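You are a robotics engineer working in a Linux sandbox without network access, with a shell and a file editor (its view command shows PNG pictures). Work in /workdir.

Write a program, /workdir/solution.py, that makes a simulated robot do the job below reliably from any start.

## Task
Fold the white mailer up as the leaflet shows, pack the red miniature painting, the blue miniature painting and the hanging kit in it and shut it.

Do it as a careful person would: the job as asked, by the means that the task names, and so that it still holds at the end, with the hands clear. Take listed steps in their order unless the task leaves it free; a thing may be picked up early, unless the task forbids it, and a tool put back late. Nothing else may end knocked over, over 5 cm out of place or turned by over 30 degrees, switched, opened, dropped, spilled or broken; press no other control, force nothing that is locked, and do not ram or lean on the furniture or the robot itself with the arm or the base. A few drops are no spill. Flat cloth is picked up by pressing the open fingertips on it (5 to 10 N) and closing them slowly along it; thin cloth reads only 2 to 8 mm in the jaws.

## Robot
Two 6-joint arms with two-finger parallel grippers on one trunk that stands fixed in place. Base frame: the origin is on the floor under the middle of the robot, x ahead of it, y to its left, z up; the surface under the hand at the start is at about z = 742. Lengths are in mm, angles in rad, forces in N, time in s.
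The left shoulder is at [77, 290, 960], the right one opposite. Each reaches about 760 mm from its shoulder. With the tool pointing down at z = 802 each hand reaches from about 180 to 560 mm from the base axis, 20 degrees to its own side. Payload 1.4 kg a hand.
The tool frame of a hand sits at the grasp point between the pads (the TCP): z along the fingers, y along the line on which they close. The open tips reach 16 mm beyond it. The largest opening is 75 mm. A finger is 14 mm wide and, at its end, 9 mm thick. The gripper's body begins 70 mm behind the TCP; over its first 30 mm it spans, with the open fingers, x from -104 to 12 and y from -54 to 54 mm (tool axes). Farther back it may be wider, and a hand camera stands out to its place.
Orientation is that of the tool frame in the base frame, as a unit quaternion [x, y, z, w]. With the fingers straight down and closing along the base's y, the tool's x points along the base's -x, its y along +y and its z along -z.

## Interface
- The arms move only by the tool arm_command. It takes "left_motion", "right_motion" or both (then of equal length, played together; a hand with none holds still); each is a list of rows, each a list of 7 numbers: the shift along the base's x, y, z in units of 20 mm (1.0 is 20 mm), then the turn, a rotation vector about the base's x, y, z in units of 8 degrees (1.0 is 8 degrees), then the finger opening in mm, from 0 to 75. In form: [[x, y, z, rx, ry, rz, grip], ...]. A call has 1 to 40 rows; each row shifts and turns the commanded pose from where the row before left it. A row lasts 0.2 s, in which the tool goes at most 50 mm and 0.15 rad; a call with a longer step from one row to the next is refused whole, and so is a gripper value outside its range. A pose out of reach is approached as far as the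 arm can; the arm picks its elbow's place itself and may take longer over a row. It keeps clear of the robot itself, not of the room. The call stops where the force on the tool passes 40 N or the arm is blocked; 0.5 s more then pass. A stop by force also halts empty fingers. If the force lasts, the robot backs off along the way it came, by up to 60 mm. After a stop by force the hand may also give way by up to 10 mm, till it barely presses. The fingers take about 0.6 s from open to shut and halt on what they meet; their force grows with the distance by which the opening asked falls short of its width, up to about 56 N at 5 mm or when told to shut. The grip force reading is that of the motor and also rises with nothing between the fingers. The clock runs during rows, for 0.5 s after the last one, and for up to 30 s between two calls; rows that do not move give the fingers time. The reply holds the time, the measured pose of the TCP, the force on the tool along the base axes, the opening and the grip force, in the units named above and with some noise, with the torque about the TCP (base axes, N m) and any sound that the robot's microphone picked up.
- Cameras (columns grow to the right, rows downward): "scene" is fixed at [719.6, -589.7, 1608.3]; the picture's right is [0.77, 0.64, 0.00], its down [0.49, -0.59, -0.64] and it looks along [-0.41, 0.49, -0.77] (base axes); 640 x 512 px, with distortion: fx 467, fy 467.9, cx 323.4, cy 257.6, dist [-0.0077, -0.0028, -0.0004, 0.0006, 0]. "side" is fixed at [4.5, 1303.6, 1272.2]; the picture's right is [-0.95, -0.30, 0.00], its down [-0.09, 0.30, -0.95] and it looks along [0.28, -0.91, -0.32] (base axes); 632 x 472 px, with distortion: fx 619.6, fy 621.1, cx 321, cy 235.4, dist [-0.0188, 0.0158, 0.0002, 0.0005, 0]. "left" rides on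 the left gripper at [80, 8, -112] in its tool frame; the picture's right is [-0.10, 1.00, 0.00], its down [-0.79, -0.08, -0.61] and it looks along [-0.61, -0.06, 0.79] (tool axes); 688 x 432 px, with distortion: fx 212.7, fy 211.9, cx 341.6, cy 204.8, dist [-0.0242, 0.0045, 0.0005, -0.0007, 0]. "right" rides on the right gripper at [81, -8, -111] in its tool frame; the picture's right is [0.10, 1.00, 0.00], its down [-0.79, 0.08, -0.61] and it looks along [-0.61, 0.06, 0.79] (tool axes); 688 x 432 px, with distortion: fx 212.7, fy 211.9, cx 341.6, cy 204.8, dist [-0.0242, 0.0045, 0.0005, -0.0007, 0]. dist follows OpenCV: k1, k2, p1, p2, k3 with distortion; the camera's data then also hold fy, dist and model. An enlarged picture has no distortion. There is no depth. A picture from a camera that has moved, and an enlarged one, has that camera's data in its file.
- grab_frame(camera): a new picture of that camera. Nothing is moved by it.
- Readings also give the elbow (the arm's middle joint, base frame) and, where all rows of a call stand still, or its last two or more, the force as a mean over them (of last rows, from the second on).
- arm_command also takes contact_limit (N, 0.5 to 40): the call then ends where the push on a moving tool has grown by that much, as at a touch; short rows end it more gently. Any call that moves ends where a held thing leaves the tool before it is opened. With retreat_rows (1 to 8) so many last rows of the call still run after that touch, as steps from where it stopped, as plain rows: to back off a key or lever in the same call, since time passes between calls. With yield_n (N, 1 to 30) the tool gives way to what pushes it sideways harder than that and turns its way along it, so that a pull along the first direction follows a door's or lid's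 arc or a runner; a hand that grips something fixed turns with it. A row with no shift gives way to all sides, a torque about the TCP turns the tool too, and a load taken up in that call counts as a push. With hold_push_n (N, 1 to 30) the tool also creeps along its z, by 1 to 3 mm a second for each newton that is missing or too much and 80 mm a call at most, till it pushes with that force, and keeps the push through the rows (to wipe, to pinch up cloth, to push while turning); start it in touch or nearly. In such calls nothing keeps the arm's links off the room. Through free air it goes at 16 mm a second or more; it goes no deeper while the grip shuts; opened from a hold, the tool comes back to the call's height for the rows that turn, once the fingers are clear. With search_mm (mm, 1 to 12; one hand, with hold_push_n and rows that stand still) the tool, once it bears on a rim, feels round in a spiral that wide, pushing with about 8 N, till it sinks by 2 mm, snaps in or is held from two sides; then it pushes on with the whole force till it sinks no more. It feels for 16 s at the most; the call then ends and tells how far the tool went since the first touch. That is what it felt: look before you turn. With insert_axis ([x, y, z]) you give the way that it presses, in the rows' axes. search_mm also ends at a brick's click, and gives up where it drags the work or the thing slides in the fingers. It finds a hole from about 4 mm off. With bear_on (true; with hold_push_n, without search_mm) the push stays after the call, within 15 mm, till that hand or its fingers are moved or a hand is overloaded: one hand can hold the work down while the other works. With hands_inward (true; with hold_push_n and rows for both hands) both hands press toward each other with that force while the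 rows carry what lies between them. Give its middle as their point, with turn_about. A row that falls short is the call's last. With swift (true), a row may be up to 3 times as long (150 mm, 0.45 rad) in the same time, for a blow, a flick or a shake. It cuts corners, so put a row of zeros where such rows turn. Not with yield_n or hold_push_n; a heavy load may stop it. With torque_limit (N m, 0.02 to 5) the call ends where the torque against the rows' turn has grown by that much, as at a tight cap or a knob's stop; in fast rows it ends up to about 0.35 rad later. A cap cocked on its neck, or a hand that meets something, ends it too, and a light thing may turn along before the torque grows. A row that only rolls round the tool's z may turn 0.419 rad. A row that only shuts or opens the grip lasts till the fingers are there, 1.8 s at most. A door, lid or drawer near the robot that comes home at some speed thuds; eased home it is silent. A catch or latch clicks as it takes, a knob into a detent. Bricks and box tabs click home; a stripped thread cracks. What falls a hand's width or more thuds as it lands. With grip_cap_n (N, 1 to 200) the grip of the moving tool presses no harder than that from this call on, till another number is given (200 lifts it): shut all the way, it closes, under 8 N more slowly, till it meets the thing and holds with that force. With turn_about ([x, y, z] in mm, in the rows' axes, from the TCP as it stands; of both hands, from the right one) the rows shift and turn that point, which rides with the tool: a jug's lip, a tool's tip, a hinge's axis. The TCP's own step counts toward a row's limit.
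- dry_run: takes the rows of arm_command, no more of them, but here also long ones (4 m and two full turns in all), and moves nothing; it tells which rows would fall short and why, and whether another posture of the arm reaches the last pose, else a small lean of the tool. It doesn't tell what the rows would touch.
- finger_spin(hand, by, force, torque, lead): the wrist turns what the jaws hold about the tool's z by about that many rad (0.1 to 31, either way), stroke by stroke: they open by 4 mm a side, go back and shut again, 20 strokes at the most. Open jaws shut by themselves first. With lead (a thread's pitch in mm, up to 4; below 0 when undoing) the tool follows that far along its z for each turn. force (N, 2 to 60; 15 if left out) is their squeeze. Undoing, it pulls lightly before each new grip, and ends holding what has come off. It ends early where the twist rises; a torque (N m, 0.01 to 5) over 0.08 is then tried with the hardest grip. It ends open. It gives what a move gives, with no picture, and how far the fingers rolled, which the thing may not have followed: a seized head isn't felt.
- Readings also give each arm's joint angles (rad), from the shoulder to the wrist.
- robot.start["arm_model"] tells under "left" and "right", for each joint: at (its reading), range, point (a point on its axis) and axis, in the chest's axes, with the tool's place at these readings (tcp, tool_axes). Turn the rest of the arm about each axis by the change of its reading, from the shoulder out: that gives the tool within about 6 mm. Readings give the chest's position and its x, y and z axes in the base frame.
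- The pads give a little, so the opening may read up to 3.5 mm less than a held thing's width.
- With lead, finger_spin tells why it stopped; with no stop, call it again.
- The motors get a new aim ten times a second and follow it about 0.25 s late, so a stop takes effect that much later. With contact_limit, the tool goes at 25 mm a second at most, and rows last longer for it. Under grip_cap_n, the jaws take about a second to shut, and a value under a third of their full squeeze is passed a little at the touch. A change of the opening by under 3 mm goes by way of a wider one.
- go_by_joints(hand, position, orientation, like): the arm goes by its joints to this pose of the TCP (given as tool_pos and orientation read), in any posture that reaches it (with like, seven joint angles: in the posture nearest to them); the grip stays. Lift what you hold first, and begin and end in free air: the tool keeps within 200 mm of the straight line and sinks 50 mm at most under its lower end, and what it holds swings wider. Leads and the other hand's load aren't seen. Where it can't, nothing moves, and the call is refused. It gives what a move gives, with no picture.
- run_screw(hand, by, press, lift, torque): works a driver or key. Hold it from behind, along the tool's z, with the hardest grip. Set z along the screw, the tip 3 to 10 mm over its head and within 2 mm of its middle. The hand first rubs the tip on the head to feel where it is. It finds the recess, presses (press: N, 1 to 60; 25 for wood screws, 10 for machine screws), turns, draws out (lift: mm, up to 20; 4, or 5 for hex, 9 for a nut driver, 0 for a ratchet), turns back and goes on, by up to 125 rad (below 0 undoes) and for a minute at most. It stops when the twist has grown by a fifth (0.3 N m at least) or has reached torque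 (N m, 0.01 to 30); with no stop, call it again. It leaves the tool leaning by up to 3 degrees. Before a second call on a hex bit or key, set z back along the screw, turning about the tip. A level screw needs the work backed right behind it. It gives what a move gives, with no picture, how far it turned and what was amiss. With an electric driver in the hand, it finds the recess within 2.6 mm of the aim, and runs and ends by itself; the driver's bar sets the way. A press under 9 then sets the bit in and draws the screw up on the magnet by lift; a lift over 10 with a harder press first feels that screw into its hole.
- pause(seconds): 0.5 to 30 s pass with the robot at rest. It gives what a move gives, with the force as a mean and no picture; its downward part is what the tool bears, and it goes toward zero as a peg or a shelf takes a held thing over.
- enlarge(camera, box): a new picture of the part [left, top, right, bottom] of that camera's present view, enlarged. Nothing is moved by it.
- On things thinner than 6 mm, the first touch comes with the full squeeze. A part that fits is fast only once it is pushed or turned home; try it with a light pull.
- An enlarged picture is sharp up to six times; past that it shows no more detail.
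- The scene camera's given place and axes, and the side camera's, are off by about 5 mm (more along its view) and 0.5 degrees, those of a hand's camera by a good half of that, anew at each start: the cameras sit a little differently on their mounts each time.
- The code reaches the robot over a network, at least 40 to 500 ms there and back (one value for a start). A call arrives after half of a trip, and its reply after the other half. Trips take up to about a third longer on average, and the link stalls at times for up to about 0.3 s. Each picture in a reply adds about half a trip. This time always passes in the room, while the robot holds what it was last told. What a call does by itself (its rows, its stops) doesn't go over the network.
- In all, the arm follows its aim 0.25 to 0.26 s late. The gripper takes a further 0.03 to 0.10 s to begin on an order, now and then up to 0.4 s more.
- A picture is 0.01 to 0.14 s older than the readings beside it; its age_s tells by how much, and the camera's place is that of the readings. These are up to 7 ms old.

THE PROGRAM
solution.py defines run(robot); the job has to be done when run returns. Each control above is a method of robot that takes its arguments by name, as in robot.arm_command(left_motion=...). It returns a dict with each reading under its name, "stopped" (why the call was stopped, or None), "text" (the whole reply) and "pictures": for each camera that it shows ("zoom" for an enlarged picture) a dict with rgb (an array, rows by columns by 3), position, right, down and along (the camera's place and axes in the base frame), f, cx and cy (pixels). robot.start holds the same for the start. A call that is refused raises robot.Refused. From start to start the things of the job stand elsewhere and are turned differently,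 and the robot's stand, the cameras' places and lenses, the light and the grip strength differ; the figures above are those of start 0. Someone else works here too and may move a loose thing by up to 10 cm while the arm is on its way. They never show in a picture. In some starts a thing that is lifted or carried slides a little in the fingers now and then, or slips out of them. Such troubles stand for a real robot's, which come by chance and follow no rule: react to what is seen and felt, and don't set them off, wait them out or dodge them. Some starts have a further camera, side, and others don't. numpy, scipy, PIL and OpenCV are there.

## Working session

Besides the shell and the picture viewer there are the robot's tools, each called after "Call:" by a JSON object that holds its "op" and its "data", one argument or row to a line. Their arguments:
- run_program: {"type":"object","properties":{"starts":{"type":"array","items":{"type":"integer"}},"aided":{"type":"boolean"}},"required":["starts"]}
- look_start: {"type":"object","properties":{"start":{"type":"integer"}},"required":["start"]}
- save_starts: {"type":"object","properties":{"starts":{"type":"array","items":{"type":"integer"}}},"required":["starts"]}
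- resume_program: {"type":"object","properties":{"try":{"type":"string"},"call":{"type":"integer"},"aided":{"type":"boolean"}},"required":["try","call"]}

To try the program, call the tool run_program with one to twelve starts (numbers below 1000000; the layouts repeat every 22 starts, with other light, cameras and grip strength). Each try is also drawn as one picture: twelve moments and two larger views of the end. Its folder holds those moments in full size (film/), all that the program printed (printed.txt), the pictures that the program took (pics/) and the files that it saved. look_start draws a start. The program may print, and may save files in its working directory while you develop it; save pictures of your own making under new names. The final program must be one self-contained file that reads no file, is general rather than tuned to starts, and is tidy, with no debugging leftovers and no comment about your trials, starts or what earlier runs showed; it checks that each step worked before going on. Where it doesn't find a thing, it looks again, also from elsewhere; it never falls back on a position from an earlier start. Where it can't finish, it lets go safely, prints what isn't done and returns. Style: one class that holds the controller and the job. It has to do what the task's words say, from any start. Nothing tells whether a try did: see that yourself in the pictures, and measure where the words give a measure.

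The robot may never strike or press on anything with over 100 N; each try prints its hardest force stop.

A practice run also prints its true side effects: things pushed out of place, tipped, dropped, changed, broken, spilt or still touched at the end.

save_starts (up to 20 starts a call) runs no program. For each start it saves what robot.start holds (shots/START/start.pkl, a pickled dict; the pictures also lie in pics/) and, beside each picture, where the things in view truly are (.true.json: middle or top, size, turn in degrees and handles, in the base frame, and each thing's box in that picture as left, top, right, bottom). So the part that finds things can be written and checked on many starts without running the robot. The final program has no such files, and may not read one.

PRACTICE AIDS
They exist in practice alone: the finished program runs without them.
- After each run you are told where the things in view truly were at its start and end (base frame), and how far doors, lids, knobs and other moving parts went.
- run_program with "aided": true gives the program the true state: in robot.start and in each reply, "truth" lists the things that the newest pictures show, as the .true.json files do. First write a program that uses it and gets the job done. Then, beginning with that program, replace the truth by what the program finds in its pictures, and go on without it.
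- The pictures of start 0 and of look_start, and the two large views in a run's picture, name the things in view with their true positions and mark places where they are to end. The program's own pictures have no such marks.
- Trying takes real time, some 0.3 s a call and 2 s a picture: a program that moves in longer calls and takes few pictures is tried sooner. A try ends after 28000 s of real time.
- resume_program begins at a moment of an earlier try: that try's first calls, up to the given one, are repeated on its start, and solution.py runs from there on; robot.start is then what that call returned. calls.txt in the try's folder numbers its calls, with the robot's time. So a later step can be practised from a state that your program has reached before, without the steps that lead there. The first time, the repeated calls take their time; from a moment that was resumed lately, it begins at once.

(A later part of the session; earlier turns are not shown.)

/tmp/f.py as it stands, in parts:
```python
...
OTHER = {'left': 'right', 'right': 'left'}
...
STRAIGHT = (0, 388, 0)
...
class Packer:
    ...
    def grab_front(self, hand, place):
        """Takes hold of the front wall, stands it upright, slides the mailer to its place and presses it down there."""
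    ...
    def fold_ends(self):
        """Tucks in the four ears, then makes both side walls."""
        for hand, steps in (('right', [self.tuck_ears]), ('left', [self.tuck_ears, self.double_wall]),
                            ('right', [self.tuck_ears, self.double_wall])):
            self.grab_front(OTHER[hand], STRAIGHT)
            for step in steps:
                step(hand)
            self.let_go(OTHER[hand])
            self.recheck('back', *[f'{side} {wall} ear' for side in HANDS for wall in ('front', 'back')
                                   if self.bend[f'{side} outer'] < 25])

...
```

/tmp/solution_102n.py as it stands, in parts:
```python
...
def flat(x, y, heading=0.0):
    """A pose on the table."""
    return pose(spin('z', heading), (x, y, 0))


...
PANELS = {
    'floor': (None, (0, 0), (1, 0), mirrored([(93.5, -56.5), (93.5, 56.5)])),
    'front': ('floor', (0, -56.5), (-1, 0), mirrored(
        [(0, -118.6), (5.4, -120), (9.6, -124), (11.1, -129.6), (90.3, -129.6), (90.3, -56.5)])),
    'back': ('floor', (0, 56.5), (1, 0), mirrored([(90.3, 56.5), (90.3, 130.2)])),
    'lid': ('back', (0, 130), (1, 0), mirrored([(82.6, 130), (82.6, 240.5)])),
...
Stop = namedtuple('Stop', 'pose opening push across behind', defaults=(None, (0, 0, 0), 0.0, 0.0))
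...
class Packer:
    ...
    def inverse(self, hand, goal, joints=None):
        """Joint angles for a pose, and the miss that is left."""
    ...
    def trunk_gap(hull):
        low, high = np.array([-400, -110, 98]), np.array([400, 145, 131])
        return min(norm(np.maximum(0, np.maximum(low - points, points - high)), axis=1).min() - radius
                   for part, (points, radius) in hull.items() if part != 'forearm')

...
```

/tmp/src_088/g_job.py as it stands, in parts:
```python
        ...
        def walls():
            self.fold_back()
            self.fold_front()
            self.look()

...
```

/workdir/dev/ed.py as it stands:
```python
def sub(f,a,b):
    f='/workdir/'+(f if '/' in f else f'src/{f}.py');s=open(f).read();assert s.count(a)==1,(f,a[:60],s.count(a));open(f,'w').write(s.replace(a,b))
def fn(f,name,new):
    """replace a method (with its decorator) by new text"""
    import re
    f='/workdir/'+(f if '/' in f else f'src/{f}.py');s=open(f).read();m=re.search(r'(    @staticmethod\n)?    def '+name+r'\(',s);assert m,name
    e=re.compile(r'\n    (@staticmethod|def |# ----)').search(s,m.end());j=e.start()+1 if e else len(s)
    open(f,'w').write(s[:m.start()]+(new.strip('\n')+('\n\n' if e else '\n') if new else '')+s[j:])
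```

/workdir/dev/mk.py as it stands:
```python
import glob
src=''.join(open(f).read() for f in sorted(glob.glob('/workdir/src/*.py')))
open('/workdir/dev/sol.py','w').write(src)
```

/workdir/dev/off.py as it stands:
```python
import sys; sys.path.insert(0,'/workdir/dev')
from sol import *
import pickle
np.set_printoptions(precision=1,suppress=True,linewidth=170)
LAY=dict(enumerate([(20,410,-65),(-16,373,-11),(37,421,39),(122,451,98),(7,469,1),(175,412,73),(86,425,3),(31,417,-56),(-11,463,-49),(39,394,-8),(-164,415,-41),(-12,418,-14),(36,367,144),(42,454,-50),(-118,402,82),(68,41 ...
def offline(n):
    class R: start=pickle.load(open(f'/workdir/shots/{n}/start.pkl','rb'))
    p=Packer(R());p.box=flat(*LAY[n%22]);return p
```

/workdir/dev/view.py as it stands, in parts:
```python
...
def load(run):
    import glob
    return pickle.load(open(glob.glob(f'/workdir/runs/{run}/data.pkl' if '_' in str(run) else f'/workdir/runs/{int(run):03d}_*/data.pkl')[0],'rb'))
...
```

View /tmp/v.png

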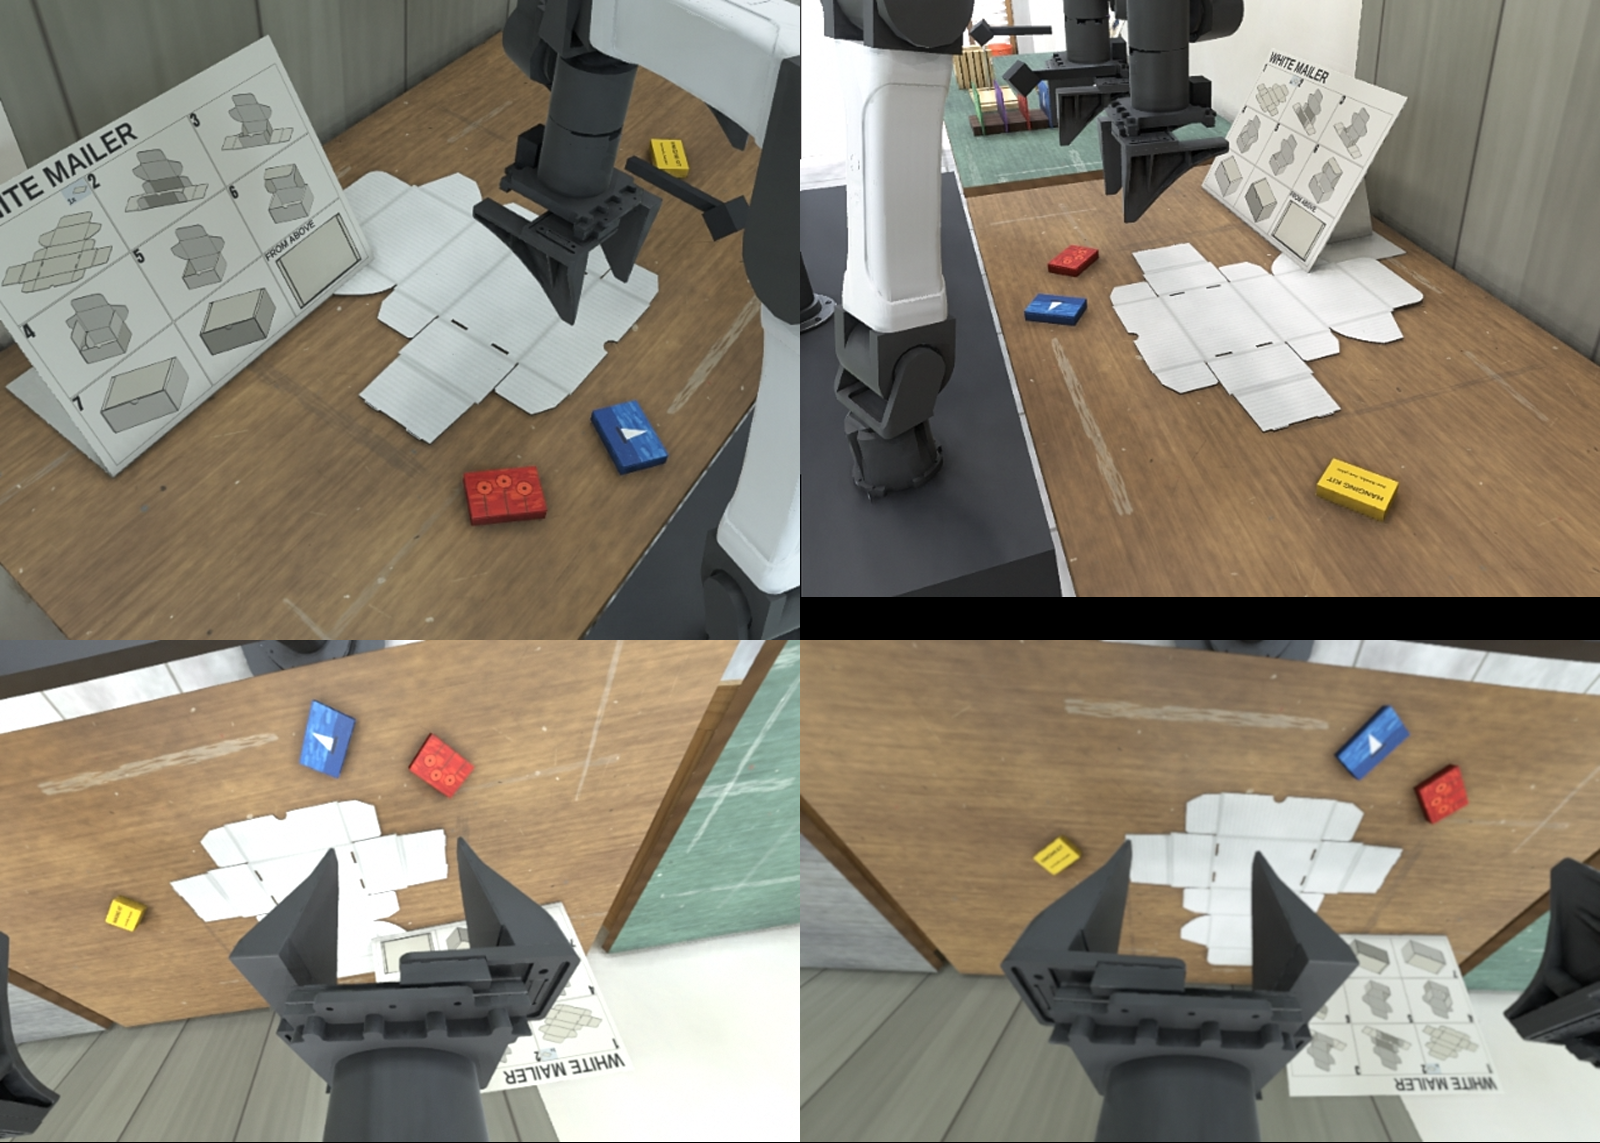

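```bash
cd /workdir/dev; cat > t44.py <<'E'
from off import *
class P(Packer):
    def call(s,*a,**k): return {'text':'','stopped':None}
    def rec(s,paths,frame=np.eye(4),*a,**k):
        for h,path in paths.items():
            for st in path if isinstance(path,list) else [path]:
                st=Stop(*st) if isinstance(st,tuple) else Stop(st)
                g=frame@st.pose;st2=st._replace(pose=g,push=frame[:3,:3]@st.push)
                hull=s.hull(h,g,st.opening or 0)
                j=s.inverse(h,g)[0];lo,hi=s.chain[h]['range'].T
                s.log.append((s.trunk_gap(hull) if hull else -99,np.degrees(np.minimum(j-lo,hi-j).min()-.06),max((p[:,1]-.35*p[:,2]).max()+r for p,r in hull.values()) if hull else 0))
        return True
    move=travel=rec
    def jaws(s,*a): return 10
class R: start=pickle.load(open('/workdir/shots/3/start.pkl','rb'))
p=P(R())
for y in (388,406,418):
    p.box=flat(0,y,0);print('y',y)
    for name,ear in (('fold_back_ear',-26),('fold_front_ear',-18),('fold_front_ear',-38),('fold_front_ear',-48),('nudge_back',0),('roll_side',0),('lock_side',0),('seat_side',0),('let_go',0)):
        p.bend=dict.fromkeys(PANELS,0.);p.bend.update({'back':72,'front':87,'left front ear':ear,'left back ear':ear});p.log=[]
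        getattr(p,name)('left');L=np.array(p.log);print('  ',name,ear,'trunk',L[:,0].min().round(),'joint',L[:,1].min().round(),'far',L[:,2].max().round())
E
OMP_NUM_THREADS=1 python3 t44.py
```

```text
y 388
   fold_back_ear -26 trunk 41.0 joint 9.0 far 585.0
   fold_front_ear -18 trunk 44.0 joint 14.0 far 397.0
   fold_front_ear -38 trunk 28.0 joint 11.0 far 397.0
   fold_front_ear -48 trunk 22.0 joint 11.0 far 397.0
   nudge_back 0 trunk 209.0 joint 32.0 far 558.0
   roll_side 0 trunk 82.0 joint 27.0 far 431.0
   lock_side 0 trunk 76.0 joint 49.0 far 399.0
   seat_side 0 trunk 88.0 joint 53.0 far 375.0
   let_go 0 trunk 124.0 joint 38.0 far 345.0
y 406
   fold_back_ear -26 trunk 59.0 joint 13.0 far 603.0
   fold_front_ear -18 trunk 62.0 joint 19.0 far 415.0
   fold_front_ear -38 trunk 46.0 joint 16.0 far 415.0
   fold_front_ear -48 trunk 40.0 joint 15.0 far 415.0
   nudge_back 0 trunk 226.0 joint 28.0 far 576.0
   roll_side 0 trunk 100.0 joint 27.0 far 449.0
   lock_side 0 trunk 94.0 joint 48.0 far 417.0
   seat_side 0 trunk 105.0 joint 52.0 far 393.0
   let_go 0 trunk 142.0 joint 42.0 far 363.0
y 418
   fold_back_ear -26 trunk 71.0 joint 15.0 far 615.0
   fold_front_ear -18 trunk 74.0 joint 21.0 far 427.0
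   fold_front_ear -38 trunk 58.0 joint 18.0 far 427.0
   fold_front_ear -48 trunk 52.0 joint 17.0 far 427.0
   nudge_back 0 trunk 238.0 joint 25.0 far 588.0
   roll_side 0 trunk 112.0 joint 27.0 far 461.0
   lock_side 0 trunk 106.0 joint 47.0 far 429.0
   seat_side 0 trunk 116.0 joint 52.0 far 405.0
   let_go 0 trunk 154.0 joint 45.0 far 375.0
```

```bash
cd /workdir/dev; cat > e7.py <<'E'
from ed import *
sub('e_fold','''        """Tucks in the four ears, then makes both side walls."""
''','''        """Tucks in the four ears, then makes both side walls.

        The more a front ear points toward the robot, the farther out the mailer must lie for the hand to get at it.
        """
''')
sub('e_fold',"""            self.grab_front(OTHER[hand], STRAIGHT)
            for step in steps:
""","""            farther = np.clip(-20 - self.bend[f'{hand} front ear'], 0, 30)
            self.grab_front(OTHER[hand], np.add(STRAIGHT, (0, farther, 0)))
            for step in steps:
""")
E
python3 e7.py; python3 mk.py; python3 final.py /tmp/f.py; python3 final.py -n; python3 -c "import ast;ast.parse(open('/workdir/solution.py').read())"
```

```text
1735 lines; long: 0
```

Call:
{"op": "run_program", "data": {
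  "starts": [187,189,191,192,193,194,195,196,197,203,206,208]
}}

```text
start 187: the program ran to its end; ended at 1267 s after 532 calls; force stops 0; side effects: none; picture: runs/103_start187/film.png
truly, at the start (base frame, mm): white mailer middle [418.0, 12.0, 743.0], turned -104.0 degrees; red miniature painting middle [507.0, 312.0, 750.0], turned -134.0 degrees; white mailer inside top [422.0, 11.0, 745.0], turned -104.0 degrees; blue miniature painting middle [572.0, 193.0, 750.0], turned -17.0 degrees; hanging kit middle [402.0, -290.0, 750.0], turned 173.0 degrees; white mailer left front ear middle [356.0, 146.0, 743.0], turned to -0.0 degrees (shut 90.0, open 0.0); white mailer left wall top middle [458.0, 177.0, 743.0], turned to 0.0 degrees (shut 90.0, open 0.0); white mailer left outer wall middle [449.0, 138.0, 743.0], turned to -0.0 degrees (shut 90.0, open 0.0); white mailer left inner wall middle [468.0, 215.0, 743.0], turned to 0.0 degrees (shut 90.0, open 0.0); white mailer front wall middle [328.0, 34.0, 743.0], turned to 0.0 degrees (shut 90.0, open 0.0); white mailer right front ear middle [301.0, -78.0, 743.0], turned to -0.0 degrees (shut 90.0, open 0.0); white mailer left back ear middle [534.0, 102.0, 743.0], turned to 0.0 degrees (shut 90.0, open 0.0); white mailer right outer wall middle [387.0, -114.0, 743.0], turned to -0.0 degrees (shut 90.0, open 0.0); white mailer right wall top middle [377.0, -153.0, 743.0], turned to 0.0 degrees (shut 90.0, open 0.0); white mailer right inner wall middle [368.0, -191.0, 743.0], turned to 0.0 degrees (shut 90.0, open 0.0); white mailer back wall middle [508.0, -11.0, 743.0], turned to -0.0 degrees (shut 90.0, open 0.0)
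truly, at the end (base frame, mm): white mailer middle [334.0, -6.0, 743.0], turned -89.0 degrees; red miniature painting middle [344.0, -3.0, 753.0], turned 91.0 degrees; white mailer inside top [338.0, -6.0, 745.0], turned -89.0 degrees; blue miniature painting middle [343.0, -2.0, 769.0], turned -89.0 degrees; hanging kit middle [347.0, -9.0, 785.0], turned -88.0 degrees; white mailer right wall top middle [336.0, -97.0, 817.0], turned to 86.7 degrees (shut 90.0, open 0.0); white mailer left wall top middle [332.0, 84.0, 817.0], turned to 89.2 degrees (shut 90.0, open 0.0); white mailer right outer wall middle [336.0, -100.0, 780.0], turned to 89.6 degrees (shut 90.0, open 0.0); white mailer right back ear middle [368.0, -96.0, 779.0], turned to 89.5 degrees (shut 90.0, open 0.0); white mailer right inner wall middle [336.0, -93.0, 781.0], turned to 92.8 degrees (shut 90.0, open 0.0); white mailer right lid wing middle [341.0, -86.0, 787.0], turned to 94.5 degrees (shut 90.0, open 0.0); white mailer right front ear middle [303.0, -97.0, 780.0], turned to 89.5 degrees (shut 90.0, open 0.0); white mailer left outer wall middle [332.0, 87.0, 780.0], turned to 89.6 degrees (shut 90.0, open 0.0); white mailer left back ear middle [364.0, 84.0, 779.0], turned to 89.5 degrees (shut 90.0, open 0.0); white mailer left inner wall middle [333.0, 80.0, 781.0], turned to 90.2 degrees (shut 90.0, open 0.0); white mailer left lid wing middle [337.0, 70.0, 788.0], turned to 101.0 degrees (shut 90.0, open 0.0)
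truly, parts that move: white mailer left front ear turns from 90 (shut) to 0 (open) degrees: -0 at the start, -42.6 to 172 on the way, 89.5 at the end; white mailer left wall top turns from 90 (shut) to 0 (open) degrees: 0 at the start, -0.1 to 99.4 on the way, 89.2 at the end; white mailer left outer wall turns from 90 (shut) to 0 (open) degrees: -0 at the start, -0 to 90.5 on the way, 89.6 at the end; white mailer left inner wall turns from 90 (shut) to 0 (open) degrees: 0 at the start, -0.1 to 102.1 on the way, 90.2 at the end; white mailer front wall turns from 90 (shut) to 0 (open) degrees: 0 at the start, 0 to 152.1 on the way, 86.8 at the end; white mailer right front ear turns from 90 (shut) to 0 (open) degrees: -0 at the start, -42.6 to 172 on the way, 89.5 at the end; white mailer left back ear turns from 90 (shut) to 0 (open) degrees: 0 at the start, -45.6 to 169.1 on the way, 89.5 at the end; white mailer right outer wall turns from 90 (shut) to 0 (open) degrees: -0 at the start, -0.1 to 90.5 on the way, 89.6 at the end
The mailer is folded, packed and shut.

start 189: the program ran to its end; ended at 1066 s after 477 calls; force stops 0; side effects: none; picture: runs/103_start189/film.png
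truly, at the start (base frame, mm): white mailer middle [454.0, -42.0, 743.0], turned -140.0 degrees; red miniature painting middle [376.0, 194.0, 750.0], turned -131.0 degrees; white mailer inside top [457.0, -45.0, 745.0], turned -140.0 degrees; blue miniature painting middle [357.0, 354.0, 750.0], turned 66.0 degrees; hanging kit middle [377.0, -231.0, 750.0], turned -50.0 degrees; white mailer right front ear middle [307.0, -46.0, 743.0], turned to -0.0 degrees (shut 90.0, open 0.0); white mailer right outer wall middle [355.0, -126.0, 743.0], turned to -0.0 degrees (shut 90.0, open 0.0); white mailer right wall top middle [325.0, -152.0, 743.0], turned to 0.0 degrees (shut 90.0, open 0.0); white mailer right inner wall middle [295.0, -177.0, 743.0], turned to 0.0 degrees (shut 90.0, open 0.0); white mailer front wall middle [394.0, 29.0, 743.0], turned to 0.0 degrees (shut 90.0, open 0.0); white mailer right back ear middle [425.0, -186.0, 743.0], turned to 0.0 degrees (shut 90.0, open 0.0); white mailer left front ear middle [483.0, 102.0, 743.0], turned to -0.0 degrees (shut 90.0, open 0.0); white mailer back wall middle [514.0, -113.0, 743.0], turned to -0.0 degrees (shut 90.0, open 0.0); white mailer right lid wing middle [490.0, -253.0, 743.0], turned to 0.0 degrees (shut 90.0, open 0.0); white mailer left outer wall middle [554.0, 42.0, 743.0], turned to -0.0 degrees (shut 90.0, open 0.0); white mailer lid middle [573.0, -183.0, 743.0], turned to -0.0 degrees (shut 90.0, open 0.0)
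truly, at the end (base frame, mm): white mailer middle [347.0, 9.0, 743.0], turned -95.0 degrees; red miniature painting middle [352.0, 17.0, 753.0], turned -94.0 degrees; white mailer inside top [351.0, 8.0, 745.0], turned -95.0 degrees; blue miniature painting middle [356.0, 10.0, 769.0], turned -91.0 degrees; hanging kit middle [355.0, 7.0, 785.0], turned 85.0 degrees; white mailer left wall top middle [354.0, 99.0, 817.0], turned to 88.8 degrees (shut 90.0, open 0.0); white mailer right wall top middle [340.0, -81.0, 816.0], turned to 90.5 degrees (shut 90.0, open 0.0); white mailer left outer wall middle [355.0, 102.0, 780.0], turned to 89.6 degrees (shut 90.0, open 0.0); white mailer left inner wall middle [354.0, 95.0, 781.0], turned to 90.6 degrees (shut 90.0, open 0.0); white mailer left front ear middle [321.0, 101.0, 780.0], turned to 89.5 degrees (shut 90.0, open 0.0); white mailer left back ear middle [387.0, 96.0, 780.0], turned to 89.5 degrees (shut 90.0, open 0.0); white mailer left lid wing middle [360.0, 85.0, 788.0], turned to 100.9 degrees (shut 90.0, open 0.0); white mailer right back ear middle [373.0, -84.0, 780.0], turned to 89.5 degrees (shut 90.0, open 0.0); white mailer right outer wall middle [339.0, -84.0, 780.0], turned to 89.6 degrees (shut 90.0, open 0.0); white mailer right inner wall middle [340.0, -77.0, 781.0], turned to 88.9 degrees (shut 90.0, open 0.0); white mailer right lid wing middle [348.0, -68.0, 787.0], turned to 100.8 degrees (shut 90.0, open 0.0)
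truly, parts that move: white mailer right front ear turns from 90 (shut) to 0 (open) degrees: -0 at the start, -54.7 to 172 on the way, 89.5 at the end; white mailer right outer wall turns from 90 (shut) to 0 (open) degrees: -0 at the start, -0 to 90.5 on the way, 89.6 at the end; white mailer right wall top turns from 90 (shut) to 0 (open) degrees: 0 at the start, -0.1 to 99.3 on the way, 90.5 at the end; white mailer right inner wall turns from 90 (shut) to 0 (open) degrees: 0 at the start, -0.1 to 110.5 on the way, 88.9 at the end; white mailer front wall turns from 90 (shut) to 0 (open) degrees: 0 at the start, 0 to 155.5 on the way, 86.9 at the end; white mailer right back ear turns from 90 (shut) to 0 (open) degrees: 0 at the start, -54.3 to 169.6 on the way, 89.5 at the end; white mailer left front ear turns from 90 (shut) to 0 (open) degrees: -0 at the start, -54.7 to 172 on the way, 89.5 at the end; white mailer back wall turns from 90 (shut) to 0 (open) degrees: -0 at the start, -0 to 155 on the way, 87.1 at the end
The mailer is folded, packed and shut.

start 191: the program ran to its end; ended at 1050 s after 492 calls; force stops 1, the hardest at 40 N; side effects: none; picture: runs/103_start191/film.png
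truly, at the start (base frame, mm): white mailer middle [415.0, -68.0, 743.0], turned -68.0 degrees; red miniature painting middle [463.0, 156.0, 750.0], turned -101.0 degrees; white mailer inside top [419.0, -67.0, 745.0], turned -68.0 degrees; blue miniature painting middle [424.0, 258.0, 750.0], turned 75.0 degrees; hanging kit middle [485.0, -463.0, 750.0], turned -36.0 degrees; white mailer left wall top middle [353.0, 89.0, 743.0], turned to 0.0 degrees (shut 90.0, open 0.0); white mailer left outer wall middle [367.0, 52.0, 743.0], turned to -0.0 degrees (shut 90.0, open 0.0); white mailer left inner wall middle [338.0, 126.0, 743.0], turned to 0.0 degrees (shut 90.0, open 0.0); white mailer left front ear middle [288.0, 5.0, 743.0], turned to -0.0 degrees (shut 90.0, open 0.0); white mailer left back ear middle [458.0, 72.0, 743.0], turned to 0.0 degrees (shut 90.0, open 0.0); white mailer front wall middle [329.0, -103.0, 743.0], turned to -0.0 degrees (shut 90.0, open 0.0); white mailer right front ear middle [373.0, -209.0, 743.0], turned to -0.0 degrees (shut 90.0, open 0.0); white mailer right outer wall middle [463.0, -189.0, 743.0], turned to -0.0 degrees (shut 90.0, open 0.0); white mailer back wall middle [502.0, -34.0, 743.0], turned to -0.0 degrees (shut 90.0, open 0.0); white mailer left lid wing middle [546.0, 101.0, 743.0], turned to 0.0 degrees (shut 90.0, open 0.0); white mailer right wall top middle [478.0, -226.0, 743.0], turned to 0.0 degrees (shut 90.0, open 0.0)
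truly, at the end (base frame, mm): white mailer middle [345.0, 5.0, 743.0], turned -95.0 degrees; red miniature painting middle [356.0, 9.0, 753.0], turned -93.0 degrees; white mailer inside top [349.0, 5.0, 745.0], turned -95.0 degrees; blue miniature painting middle [358.0, 10.0, 769.0], turned 87.0 degrees; hanging kit middle [358.0, 3.0, 785.0], turned 86.0 degrees; white mailer left wall top middle [353.0, 95.0, 816.0], turned to 92.1 degrees (shut 90.0, open 0.0); white mailer right wall top middle [338.0, -85.0, 816.0], turned to 91.0 degrees (shut 90.0, open 0.0); white mailer left outer wall middle [353.0, 98.0, 780.0], turned to 89.6 degrees (shut 90.0, open 0.0); white mailer left inner wall middle [352.0, 91.0, 780.0], turned to 87.3 degrees (shut 90.0, open 0.0); white mailer left back ear middle [385.0, 92.0, 780.0], turned to 89.5 degrees (shut 90.0, open 0.0); white mailer left front ear middle [320.0, 97.0, 780.0], turned to 89.5 degrees (shut 90.0, open 0.0); white mailer left lid wing middle [358.0, 81.0, 788.0], turned to 100.9 degrees (shut 90.0, open 0.0); white mailer right back ear middle [371.0, -88.0, 780.0], turned to 89.5 degrees (shut 90.0, open 0.0); white mailer right outer wall middle [338.0, -88.0, 780.0], turned to 89.6 degrees (shut 90.0, open 0.0); white mailer right inner wall middle [338.0, -81.0, 780.0], turned to 88.4 degrees (shut 90.0, open 0.0); white mailer right lid wing middle [345.0, -72.0, 787.0], turned to 100.5 degrees (shut 90.0, open 0.0)
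truly, parts that move: white mailer left wall top turns from 90 (shut) to 0 (open) degrees: 0 at the start, -0.1 to 99.4 on the way, 92.1 at the end; white mailer left outer wall turns from 90 (shut) to 0 (open) degrees: -0 at the start, -0 to 90.5 on the way, 89.6 at the end; white mailer left inner wall turns from 90 (shut) to 0 (open) degrees: 0 at the start, 0 to 110.6 on the way, 87.3 at the end; white mailer left front ear turns from 90 (shut) to 0 (open) degrees: -0 at the start, -46.5 to 172 on the way, 89.5 at the end; white mailer left back ear turns from 90 (shut) to 0 (open) degrees: 0 at the start, -40.1 to 170.1 on the way, 89.5 at the end; white mailer front wall turns from 90 (shut) to 0 (open) degrees: -0 at the start, -0 to 153.2 on the way, 87.7 at the end; white mailer right front ear turns from 90 (shut) to 0 (open) degrees: -0 at the start, -46.5 to 172 on the way, 89.5 at the end; white mailer right outer wall turns from 90 (shut) to 0 (open) degrees: -0 at the start, -0 to 90.5 on the way, 89.6 at the end
The mailer is folded, packed and shut.

start 192: the program ran to its end; ended at 1046 s after 492 calls; force stops 0; side effects: none; picture: runs/103_start192/film.png
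truly, at the start (base frame, mm): white mailer middle [402.0, -49.0, 743.0], turned -135.0 degrees; red miniature painting middle [449.0, 318.0, 750.0], turned -33.0 degrees; white mailer inside top [405.0, -52.0, 745.0], turned -135.0 degrees; blue miniature painting middle [315.0, 251.0, 750.0], turned 2.0 degrees; hanging kit middle [384.0, -348.0, 750.0], turned 81.0 degrees; white mailer right outer wall middle [310.0, -140.0, 743.0], turned to -0.0 degrees (shut 90.0, open 0.0); white mailer right wall top middle [281.0, -168.0, 743.0], turned to 0.0 degrees (shut 90.0, open 0.0); white mailer left front ear middle [420.0, 97.0, 743.0], turned to -0.0 degrees (shut 90.0, open 0.0); white mailer right inner wall middle [253.0, -195.0, 743.0], turned to 0.0 degrees (shut 90.0, open 0.0); white mailer front wall middle [337.0, 17.0, 743.0], turned to 0.0 degrees (shut 90.0, open 0.0); white mailer right front ear middle [256.0, -64.0, 743.0], turned to -0.0 degrees (shut 90.0, open 0.0); white mailer right back ear middle [384.0, -195.0, 743.0], turned to 0.0 degrees (shut 90.0, open 0.0); white mailer back wall middle [468.0, -115.0, 743.0], turned to -0.0 degrees (shut 90.0, open 0.0); white mailer right lid wing middle [453.0, -256.0, 743.0], turned to 0.0 degrees (shut 90.0, open 0.0); white mailer left outer wall middle [495.0, 42.0, 743.0], turned to -0.0 degrees (shut 90.0, open 0.0); white mailer left wall top middle [523.0, 70.0, 743.0], turned to 0.0 degrees (shut 90.0, open 0.0)
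truly, at the end (base frame, mm): white mailer middle [341.0, -7.0, 743.0], turned -91.0 degrees; red miniature painting middle [351.0, -4.0, 753.0], turned -89.0 degrees; white mailer inside top [345.0, -7.0, 745.0], turned -91.0 degrees; blue miniature painting middle [353.0, -1.0, 769.0], turned -90.0 degrees; hanging kit middle [352.0, -13.0, 785.0], turned 89.0 degrees; white mailer right wall top middle [339.0, -97.0, 816.0], turned to 93.4 degrees (shut 90.0, open 0.0); white mailer left wall top middle [342.0, 83.0, 816.0], turned to 93.3 degrees (shut 90.0, open 0.0); white mailer right outer wall middle [339.0, -100.0, 780.0], turned to 89.6 degrees (shut 90.0, open 0.0); white mailer right back ear middle [372.0, -97.0, 780.0], turned to 89.5 degrees (shut 90.0, open 0.0); white mailer right inner wall middle [339.0, -93.0, 780.0], turned to 86.0 degrees (shut 90.0, open 0.0); white mailer right lid wing middle [345.0, -84.0, 787.0], turned to 100.5 degrees (shut 90.0, open 0.0); white mailer right front ear middle [307.0, -96.0, 780.0], turned to 89.5 degrees (shut 90.0, open 0.0); white mailer left outer wall middle [342.0, 87.0, 780.0], turned to 89.6 degrees (shut 90.0, open 0.0); white mailer left back ear middle [375.0, 83.0, 780.0], turned to 89.5 degrees (shut 90.0, open 0.0); white mailer left inner wall middle [342.0, 80.0, 780.0], turned to 86.1 degrees (shut 90.0, open 0.0); white mailer left lid wing middle [348.0, 70.0, 788.0], turned to 100.5 degrees (shut 90.0, open 0.0)
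truly, parts that move: white mailer right outer wall turns from 90 (shut) to 0 (open) degrees: -0 at the start, -0 to 90.4 on the way, 89.6 at the end; white mailer right wall top turns from 90 (shut) to 0 (open) degrees: 0 at the start, 0 to 99.6 on the way, 93.4 at the end; white mailer left front ear turns from 90 (shut) to 0 (open) degrees: -0 at the start, -40.1 to 172 on the way, 89.5 at the end; white mailer right inner wall turns from 90 (shut) to 0 (open) degrees: 0 at the start, 0 to 102.8 on the way, 86 at the end; white mailer front wall turns from 90 (shut) to 0 (open) degrees: 0 at the start, 0 to 151.4 on the way, 87.6 at the end; white mailer right front ear turns from 90 (shut) to 0 (open) degrees: -0 at the start, -40.1 to 172 on the way, 89.5 at the end; white mailer right back ear turns from 90 (shut) to 0 (open) degrees: 0 at the start, -39.4 to 168.9 on the way, 89.5 at the end; white mailer back wall turns from 90 (shut) to 0 (open) degrees: -0 at the start, -0 to 150.9 on the way, 87.9 at the end
The mailer is folded, packed and shut.

start 193: the program ran to its end; ended at 1025 s after 448 calls; force stops 0; side effects: none; picture: runs/103_start193/film.png
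truly, at the start (base frame, mm): white mailer middle [456.0, 80.0, 743.0], turned -29.0 degrees; red miniature painting middle [352.0, 419.0, 750.0], turned -137.0 degrees; white mailer inside top [457.0, 84.0, 745.0], turned -29.0 degrees; blue miniature painting middle [466.0, 361.0, 750.0], turned -19.0 degrees; hanging kit middle [458.0, -335.0, 750.0], turned 44.0 degrees; white mailer left wall top middle [307.0, 163.0, 743.0], turned to 0.0 degrees (shut 90.0, open 0.0); white mailer left inner wall middle [273.0, 182.0, 743.0], turned to 0.0 degrees (shut 90.0, open 0.0); white mailer left back ear middle [400.0, 216.0, 743.0], turned to 0.0 degrees (shut 90.0, open 0.0); white mailer left outer wall middle [342.0, 144.0, 743.0], turned to -0.0 degrees (shut 90.0, open 0.0); white mailer left front ear middle [310.0, 57.0, 743.0], turned to -0.0 degrees (shut 90.0, open 0.0); white mailer front wall middle [410.0, -1.0, 743.0], turned to 0.0 degrees (shut 90.0, open 0.0); white mailer left lid wing middle [450.0, 294.0, 743.0], turned to 0.0 degrees (shut 90.0, open 0.0); white mailer back wall middle [501.0, 161.0, 743.0], turned to -0.0 degrees (shut 90.0, open 0.0); white mailer lid middle [546.0, 241.0, 743.0], turned to -0.0 degrees (shut 90.0, open 0.0); white mailer right front ear middle [511.0, -56.0, 743.0], turned to -0.0 degrees (shut 90.0, open 0.0); white mailer tuck flap middle [588.0, 318.0, 743.0], turned to -0.0 degrees (shut 90.0, open 0.0)
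truly, at the end (base frame, mm): white mailer middle [343.0, 4.0, 743.0], turned -87.0 degrees; red miniature painting middle [352.0, 15.0, 753.0], turned 94.0 degrees; white mailer inside top [347.0, 4.0, 745.0], turned -87.0 degrees; blue miniature painting middle [352.0, 14.0, 769.0], turned -86.0 degrees; hanging kit middle [358.0, 4.0, 785.0], turned 94.0 degrees; white mailer left wall top middle [339.0, 94.0, 817.0], turned to 89.8 degrees (shut 90.0, open 0.0); white mailer right wall top middle [348.0, -86.0, 817.0], turned to 87.0 degrees (shut 90.0, open 0.0); white mailer left outer wall middle [339.0, 98.0, 780.0], turned to 89.6 degrees (shut 90.0, open 0.0); white mailer left back ear middle [371.0, 96.0, 779.0], turned to 89.5 degrees (shut 90.0, open 0.0); white mailer left inner wall middle [339.0, 90.0, 781.0], turned to 89.6 degrees (shut 90.0, open 0.0); white mailer left lid wing middle [344.0, 81.0, 788.0], turned to 101.5 degrees (shut 90.0, open 0.0); white mailer left front ear middle [306.0, 93.0, 780.0], turned to 89.5 degrees (shut 90.0, open 0.0); white mailer right outer wall middle [348.0, -89.0, 780.0], turned to 89.6 degrees (shut 90.0, open 0.0); white mailer right inner wall middle [347.0, -82.0, 781.0], turned to 92.5 degrees (shut 90.0, open 0.0); white mailer right back ear middle [380.0, -84.0, 779.0], turned to 89.5 degrees (shut 90.0, open 0.0); white mailer right front ear middle [315.0, -87.0, 780.0], turned to 89.5 degrees (shut 90.0, open 0.0)
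truly, parts that move: white mailer left wall top turns from 90 (shut) to 0 (open) degrees: 0 at the start, 0 to 99.5 on the way, 89.8 at the end; white mailer left inner wall turns from 90 (shut) to 0 (open) degrees: 0 at the start, 0 to 105.5 on the way, 89.6 at the end; white mailer left back ear turns from 90 (shut) to 0 (open) degrees: 0 at the start, -39 to 169 on the way, 89.5 at the end; white mailer left outer wall turns from 90 (shut) to 0 (open) degrees: -0 at the start, -0.1 to 90.4 on the way, 89.6 at the end; white mailer left front ear turns from 90 (shut) to 0 (open) degrees: -0 at the start, -34.5 to 172 on the way, 89.5 at the end; white mailer front wall turns from 90 (shut) to 0 (open) degrees: 0 at the start, 0 to 150 on the way, 87.4 at the end; white mailer left lid wing turns from 90 (shut) to 0 (open) degrees: 0 at the start, -0.3 to 172 on the way, 101.5 at the end; white mailer back wall turns from 90 (shut) to 0 (open) degrees: -0 at the start, -0 to 150.8 on the way, 88.9 at the end
The mailer is folded, packed and shut.

start 194: the program ran to its end; ended at 89 s after 51 calls; force stops 0; side effects: none; picture: runs/103_start194/film.png
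truly, at the start (base frame, mm): white mailer middle [414.0, 9.0, 743.0], turned -85.0 degrees; red miniature painting middle [258.0, 377.0, 750.0], turned 145.0 degrees; white mailer inside top [418.0, 10.0, 745.0], turned -85.0 degrees; blue miniature painting middle [290.0, 258.0, 750.0], turned 162.0 degrees; hanging kit middle [423.0, -422.0, 750.0], turned -80.0 degrees; white mailer left front ear middle [313.0, 116.0, 744.0], turned to 0.3 degrees (shut 90.0, open 0.0); white mailer right front ear middle [333.0, -113.0, 744.0], turned to 0.3 degrees (shut 90.0, open 0.0); white mailer left wall top middle [399.0, 179.0, 744.0], turned to -0.0 degrees (shut 90.0, open 0.0); white mailer left outer wall middle [403.0, 139.0, 744.0], turned to 0.1 degrees (shut 90.0, open 0.0); white mailer left inner wall middle [396.0, 218.0, 744.0], turned to 0.1 degrees (shut 90.0, open 0.0); white mailer front wall middle [321.0, 1.0, 744.0], turned to 0.1 degrees (shut 90.0, open 0.0); white mailer right outer wall middle [425.0, -120.0, 744.0], turned to 0.0 degrees (shut 90.0, open 0.0); white mailer right wall top middle [429.0, -160.0, 744.0], turned to 0.1 degrees (shut 90.0, open 0.0); white mailer right inner wall middle [432.0, -199.0, 744.0], turned to 0.2 degrees (shut 90.0, open 0.0); white mailer left back ear middle [495.0, 132.0, 744.0], turned to 0.4 degrees (shut 90.0, open 0.0); white mailer right back ear middle [515.0, -97.0, 744.0], turned to 0.4 degrees (shut 90.0, open 0.0)
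truly, at the end (base frame, mm): white mailer middle [427.0, 22.0, 744.0], turned -85.0 degrees; red miniature painting middle [258.0, 377.0, 750.0], turned 145.0 degrees; white mailer inside top [431.0, 22.0, 745.0], turned -85.0 degrees; blue miniature painting middle [290.0, 258.0, 750.0], turned 162.0 degrees; hanging kit middle [423.0, -422.0, 750.0], turned -80.0 degrees; white mailer left inner wall middle [409.0, 230.0, 744.0], turned to 0.1 degrees (shut 90.0, open 0.0); white mailer left wall top middle [413.0, 191.0, 744.0], turned to -0.0 degrees (shut 90.0, open 0.0); white mailer right inner wall middle [445.0, -186.0, 744.0], turned to 0.2 degrees (shut 90.0, open 0.0); white mailer left outer wall middle [416.0, 151.0, 744.0], turned to 0.0 degrees (shut 90.0, open 0.0); white mailer right wall top middle [441.0, -147.0, 744.0], turned to 0.1 degrees (shut 90.0, open 0.0); white mailer left front ear middle [326.0, 129.0, 744.0], turned to 0.3 degrees (shut 90.0, open 0.0); white mailer right front ear middle [345.0, -101.0, 744.0], turned to 0.3 degrees (shut 90.0, open 0.0); white mailer right outer wall middle [438.0, -108.0, 744.0], turned to -0.0 degrees (shut 90.0, open 0.0); white mailer left back ear middle [509.0, 144.0, 744.0], turned to 0.4 degrees (shut 90.0, open 0.0); white mailer right back ear middle [528.0, -85.0, 744.0], turned to 0.3 degrees (shut 90.0, open 0.0); white mailer front wall middle [335.0, 14.0, 744.0], turned to 0.1 degrees (shut 90.0, open 0.0)
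truly, parts that move: white mailer left front ear turns from 90 (shut) to 0 (open) degrees: 0.3 at the start, 0.3 to 0.3 on the way, 0.3 at the end; white mailer right front ear turns from 90 (shut) to 0 (open) degrees: 0.3 at the start, 0.3 to 0.3 on the way, 0.3 at the end; white mailer left wall top turns from 90 (shut) to 0 (open) degrees: -0 at the start, -0 to -0 on the way, -0 at the end; white mailer left outer wall turns from 90 (shut) to 0 (open) degrees: 0.1 at the start, 0 to 0.1 on the way, 0 at the end; white mailer left inner wall turns from 90 (shut) to 0 (open) degrees: 0.1 at the start, 0.1 to 0.1 on the way, 0.1 at the end; white mailer front wall turns from 90 (shut) to 0 (open) degrees: 0.1 at the start, 0.1 to 0.1 on the way, 0.1 at the end; white mailer right outer wall turns from 90 (shut) to 0 (open) degrees: 0 at the start, 0 to 0 on the way, -0 at the end; white mailer right wall top turns from 90 (shut) to 0 (open) degrees: 0.1 at the start, 0.1 to 0.1 on the way, 0.1 at the end
Stopped: the mailer is stuck in the leaflet's stand. Not done: finding the things, lifting the front wall, standing the front and back walls up, folding the side walls, packing, folding the wings and the flap, shutting the lid.

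start 195: the program ran to its end; ended at 1184 s after 484 calls; force stops 0; side effects: none; picture: runs/103_start195/film.png
truly, at the start (base frame, mm): white mailer middle [489.0, -56.0, 743.0], turned -124.0 degrees; red miniature painting middle [448.0, 184.0, 750.0], turned 155.0 degrees; white mailer inside top [492.0, -58.0, 745.0], turned -124.0 degrees; blue miniature painting middle [528.0, 294.0, 750.0], turned 8.0 degrees; hanging kit middle [430.0, -381.0, 750.0], turned 102.0 degrees; white mailer right front ear middle [348.0, -100.0, 743.0], turned to -0.0 degrees (shut 90.0, open 0.0); white mailer right wall top middle [393.0, -197.0, 743.0], turned to 0.0 degrees (shut 90.0, open 0.0); white mailer right inner wall middle [371.0, -229.0, 743.0], turned to 0.0 degrees (shut 90.0, open 0.0); white mailer right outer wall middle [415.0, -164.0, 743.0], turned to -0.0 degrees (shut 90.0, open 0.0); white mailer front wall middle [412.0, -4.0, 743.0], turned to 0.0 degrees (shut 90.0, open 0.0); white mailer left front ear middle [478.0, 91.0, 743.0], turned to -0.0 degrees (shut 90.0, open 0.0); white mailer right back ear middle [499.0, -203.0, 743.0], turned to 0.0 degrees (shut 90.0, open 0.0); white mailer left outer wall middle [562.0, 51.0, 743.0], turned to -0.0 degrees (shut 90.0, open 0.0); white mailer left wall top middle [584.0, 84.0, 743.0], turned to 0.0 degrees (shut 90.0, open 0.0); white mailer back wall middle [566.0, -109.0, 743.0], turned to -0.0 degrees (shut 90.0, open 0.0); white mailer left inner wall middle [606.0, 117.0, 743.0], turned to 0.0 degrees (shut 90.0, open 0.0)
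truly, at the end (base frame, mm): white mailer middle [360.0, 3.0, 743.0], turned -94.0 degrees; red miniature painting middle [365.0, 8.0, 753.0], turned 90.0 degrees; white mailer inside top [364.0, 2.0, 745.0], turned -94.0 degrees; blue miniature painting middle [369.0, 10.0, 769.0], turned -94.0 degrees; hanging kit middle [369.0, 1.0, 785.0], turned 86.0 degrees; white mailer left wall top middle [366.0, 93.0, 816.0], turned to 90.7 degrees (shut 90.0, open 0.0); white mailer right wall top middle [354.0, -87.0, 817.0], turned to 88.5 degrees (shut 90.0, open 0.0); white mailer left outer wall middle [366.0, 96.0, 780.0], turned to 89.6 degrees (shut 90.0, open 0.0); white mailer left front ear middle [333.0, 95.0, 780.0], turned to 89.5 degrees (shut 90.0, open 0.0); white mailer left inner wall middle [366.0, 89.0, 780.0], turned to 88.8 degrees (shut 90.0, open 0.0); white mailer left back ear middle [399.0, 91.0, 780.0], turned to 89.5 degrees (shut 90.0, open 0.0); white mailer left lid wing middle [373.0, 79.0, 788.0], turned to 101.1 degrees (shut 90.0, open 0.0); white mailer right outer wall middle [354.0, -91.0, 780.0], turned to 89.6 degrees (shut 90.0, open 0.0); white mailer right back ear middle [388.0, -89.0, 780.0], turned to 89.5 degrees (shut 90.0, open 0.0); white mailer right inner wall middle [355.0, -83.0, 781.0], turned to 90.9 degrees (shut 90.0, open 0.0); white mailer right lid wing middle [363.0, -74.0, 787.0], turned to 101.1 degrees (shut 90.0, open 0.0)
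truly, parts that move: white mailer right front ear turns from 90 (shut) to 0 (open) degrees: -0 at the start, -33.1 to 172 on the way, 89.5 at the end; white mailer right wall top turns from 90 (shut) to 0 (open) degrees: 0 at the start, -0.1 to 99.4 on the way, 88.5 at the end; white mailer right inner wall turns from 90 (shut) to 0 (open) degrees: 0 at the start, 0 to 110.5 on the way, 90.9 at the end; white mailer right outer wall turns from 90 (shut) to 0 (open) degrees: -0 at the start, -0.1 to 90.5 on the way, 89.6 at the end; white mailer front wall turns from 90 (shut) to 0 (open) degrees: 0 at the start, 0 to 149.7 on the way, 86.6 at the end; white mailer left front ear turns from 90 (shut) to 0 (open) degrees: -0 at the start, -33.1 to 172 on the way, 89.5 at the end; white mailer right back ear turns from 90 (shut) to 0 (open) degrees: 0 at the start, -34.1 to 167.3 on the way, 89.5 at the end; white mailer left outer wall turns from 90 (shut) to 0 (open) degrees: -0 at the start, -0.1 to 90.5 on the way, 89.6 at the end
The mailer is folded, packed and shut.

start 196: the program ran to its end; ended at 1046 s after 476 calls; force stops 0; side effects: none; picture: runs/103_start196/film.png
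truly, at the start (base frame, mm): white mailer middle [463.0, -53.0, 743.0], turned -119.0 degrees; red miniature painting middle [303.0, 219.0, 750.0], turned 108.0 degrees; white mailer inside top [466.0, -54.0, 745.0], turned -119.0 degrees; blue miniature painting middle [277.0, 378.0, 750.0], turned 79.0 degrees; hanging kit middle [255.0, -371.0, 750.0], turned -37.0 degrees; white mailer left front ear middle [438.0, 93.0, 743.0], turned to -0.0 degrees (shut 90.0, open 0.0); white mailer right front ear middle [327.0, -109.0, 743.0], turned to -0.0 degrees (shut 90.0, open 0.0); white mailer front wall middle [382.0, -8.0, 743.0], turned to 0.0 degrees (shut 90.0, open 0.0); white mailer right wall top middle [380.0, -201.0, 743.0], turned to 0.0 degrees (shut 90.0, open 0.0); white mailer right outer wall middle [400.0, -166.0, 743.0], turned to -0.0 degrees (shut 90.0, open 0.0); white mailer right inner wall middle [361.0, -235.0, 743.0], turned to 0.0 degrees (shut 90.0, open 0.0); white mailer left outer wall middle [526.0, 61.0, 743.0], turned to -0.0 degrees (shut 90.0, open 0.0); white mailer left wall top middle [545.0, 96.0, 743.0], turned to 0.0 degrees (shut 90.0, open 0.0); white mailer right back ear middle [487.0, -198.0, 743.0], turned to 0.0 degrees (shut 90.0, open 0.0); white mailer left inner wall middle [564.0, 130.0, 743.0], turned to 0.0 degrees (shut 90.0, open 0.0); white mailer back wall middle [544.0, -98.0, 743.0], turned to -0.0 degrees (shut 90.0, open 0.0)
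truly, at the end (base frame, mm): white mailer middle [338.0, -6.0, 743.0], turned -93.0 degrees; red miniature painting middle [350.0, 3.0, 753.0], turned 88.0 degrees; white mailer inside top [342.0, -7.0, 745.0], turned -93.0 degrees; blue miniature painting middle [350.0, 0.0, 769.0], turned -89.0 degrees; hanging kit middle [351.0, -9.0, 785.0], turned -92.0 degrees; white mailer left wall top middle [343.0, 84.0, 816.0], turned to 93.1 degrees (shut 90.0, open 0.0); white mailer right wall top middle [332.0, -96.0, 817.0], turned to 85.8 degrees (shut 90.0, open 0.0); white mailer left outer wall middle [343.0, 87.0, 780.0], turned to 89.6 degrees (shut 90.0, open 0.0); white mailer left back ear middle [375.0, 82.0, 779.0], turned to 89.5 degrees (shut 90.0, open 0.0); white mailer right outer wall middle [332.0, -100.0, 780.0], turned to 89.6 degrees (shut 90.0, open 0.0); white mailer right back ear middle [364.0, -98.0, 779.0], turned to 89.5 degrees (shut 90.0, open 0.0); white mailer left inner wall middle [343.0, 80.0, 780.0], turned to 86.3 degrees (shut 90.0, open 0.0); white mailer left lid wing middle [346.0, 70.0, 788.0], turned to 100.6 degrees (shut 90.0, open 0.0); white mailer right inner wall middle [333.0, -93.0, 781.0], turned to 93.6 degrees (shut 90.0, open 0.0); white mailer left front ear middle [310.0, 85.0, 780.0], turned to 89.5 degrees (shut 90.0, open 0.0); white mailer right lid wing middle [338.0, -84.0, 787.0], turned to 100.5 degrees (shut 90.0, open 0.0)
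truly, parts that move: white mailer left front ear turns from 90 (shut) to 0 (open) degrees: -0 at the start, -36.7 to 172 on the way, 89.5 at the end; white mailer right front ear turns from 90 (shut) to 0 (open) degrees: -0 at the start, -36.7 to 172 on the way, 89.5 at the end; white mailer front wall turns from 90 (shut) to 0 (open) degrees: 0 at the start, 0 to 150.6 on the way, 87.7 at the end; white mailer right wall top turns from 90 (shut) to 0 (open) degrees: 0 at the start, 0 to 98.4 on the way, 85.8 at the end; white mailer right outer wall turns from 90 (shut) to 0 (open) degrees: -0 at the start, -0 to 90.4 on the way, 89.6 at the end; white mailer right inner wall turns from 90 (shut) to 0 (open) degrees: 0 at the start, 0 to 102.7 on the way, 93.6 at the end; white mailer left outer wall turns from 90 (shut) to 0 (open) degrees: -0 at the start, -0 to 90.5 on the way, 89.6 at the end; white mailer left wall top turns from 90 (shut) to 0 (open) degrees: 0 at the start, 0 to 98.9 on the way, 93.1 at the end
The mailer is folded, packed and shut.

start 197: the program ran to its end; ended at 1160 s after 489 calls; force stops 0; side effects: none; picture: runs/103_start197/film.png
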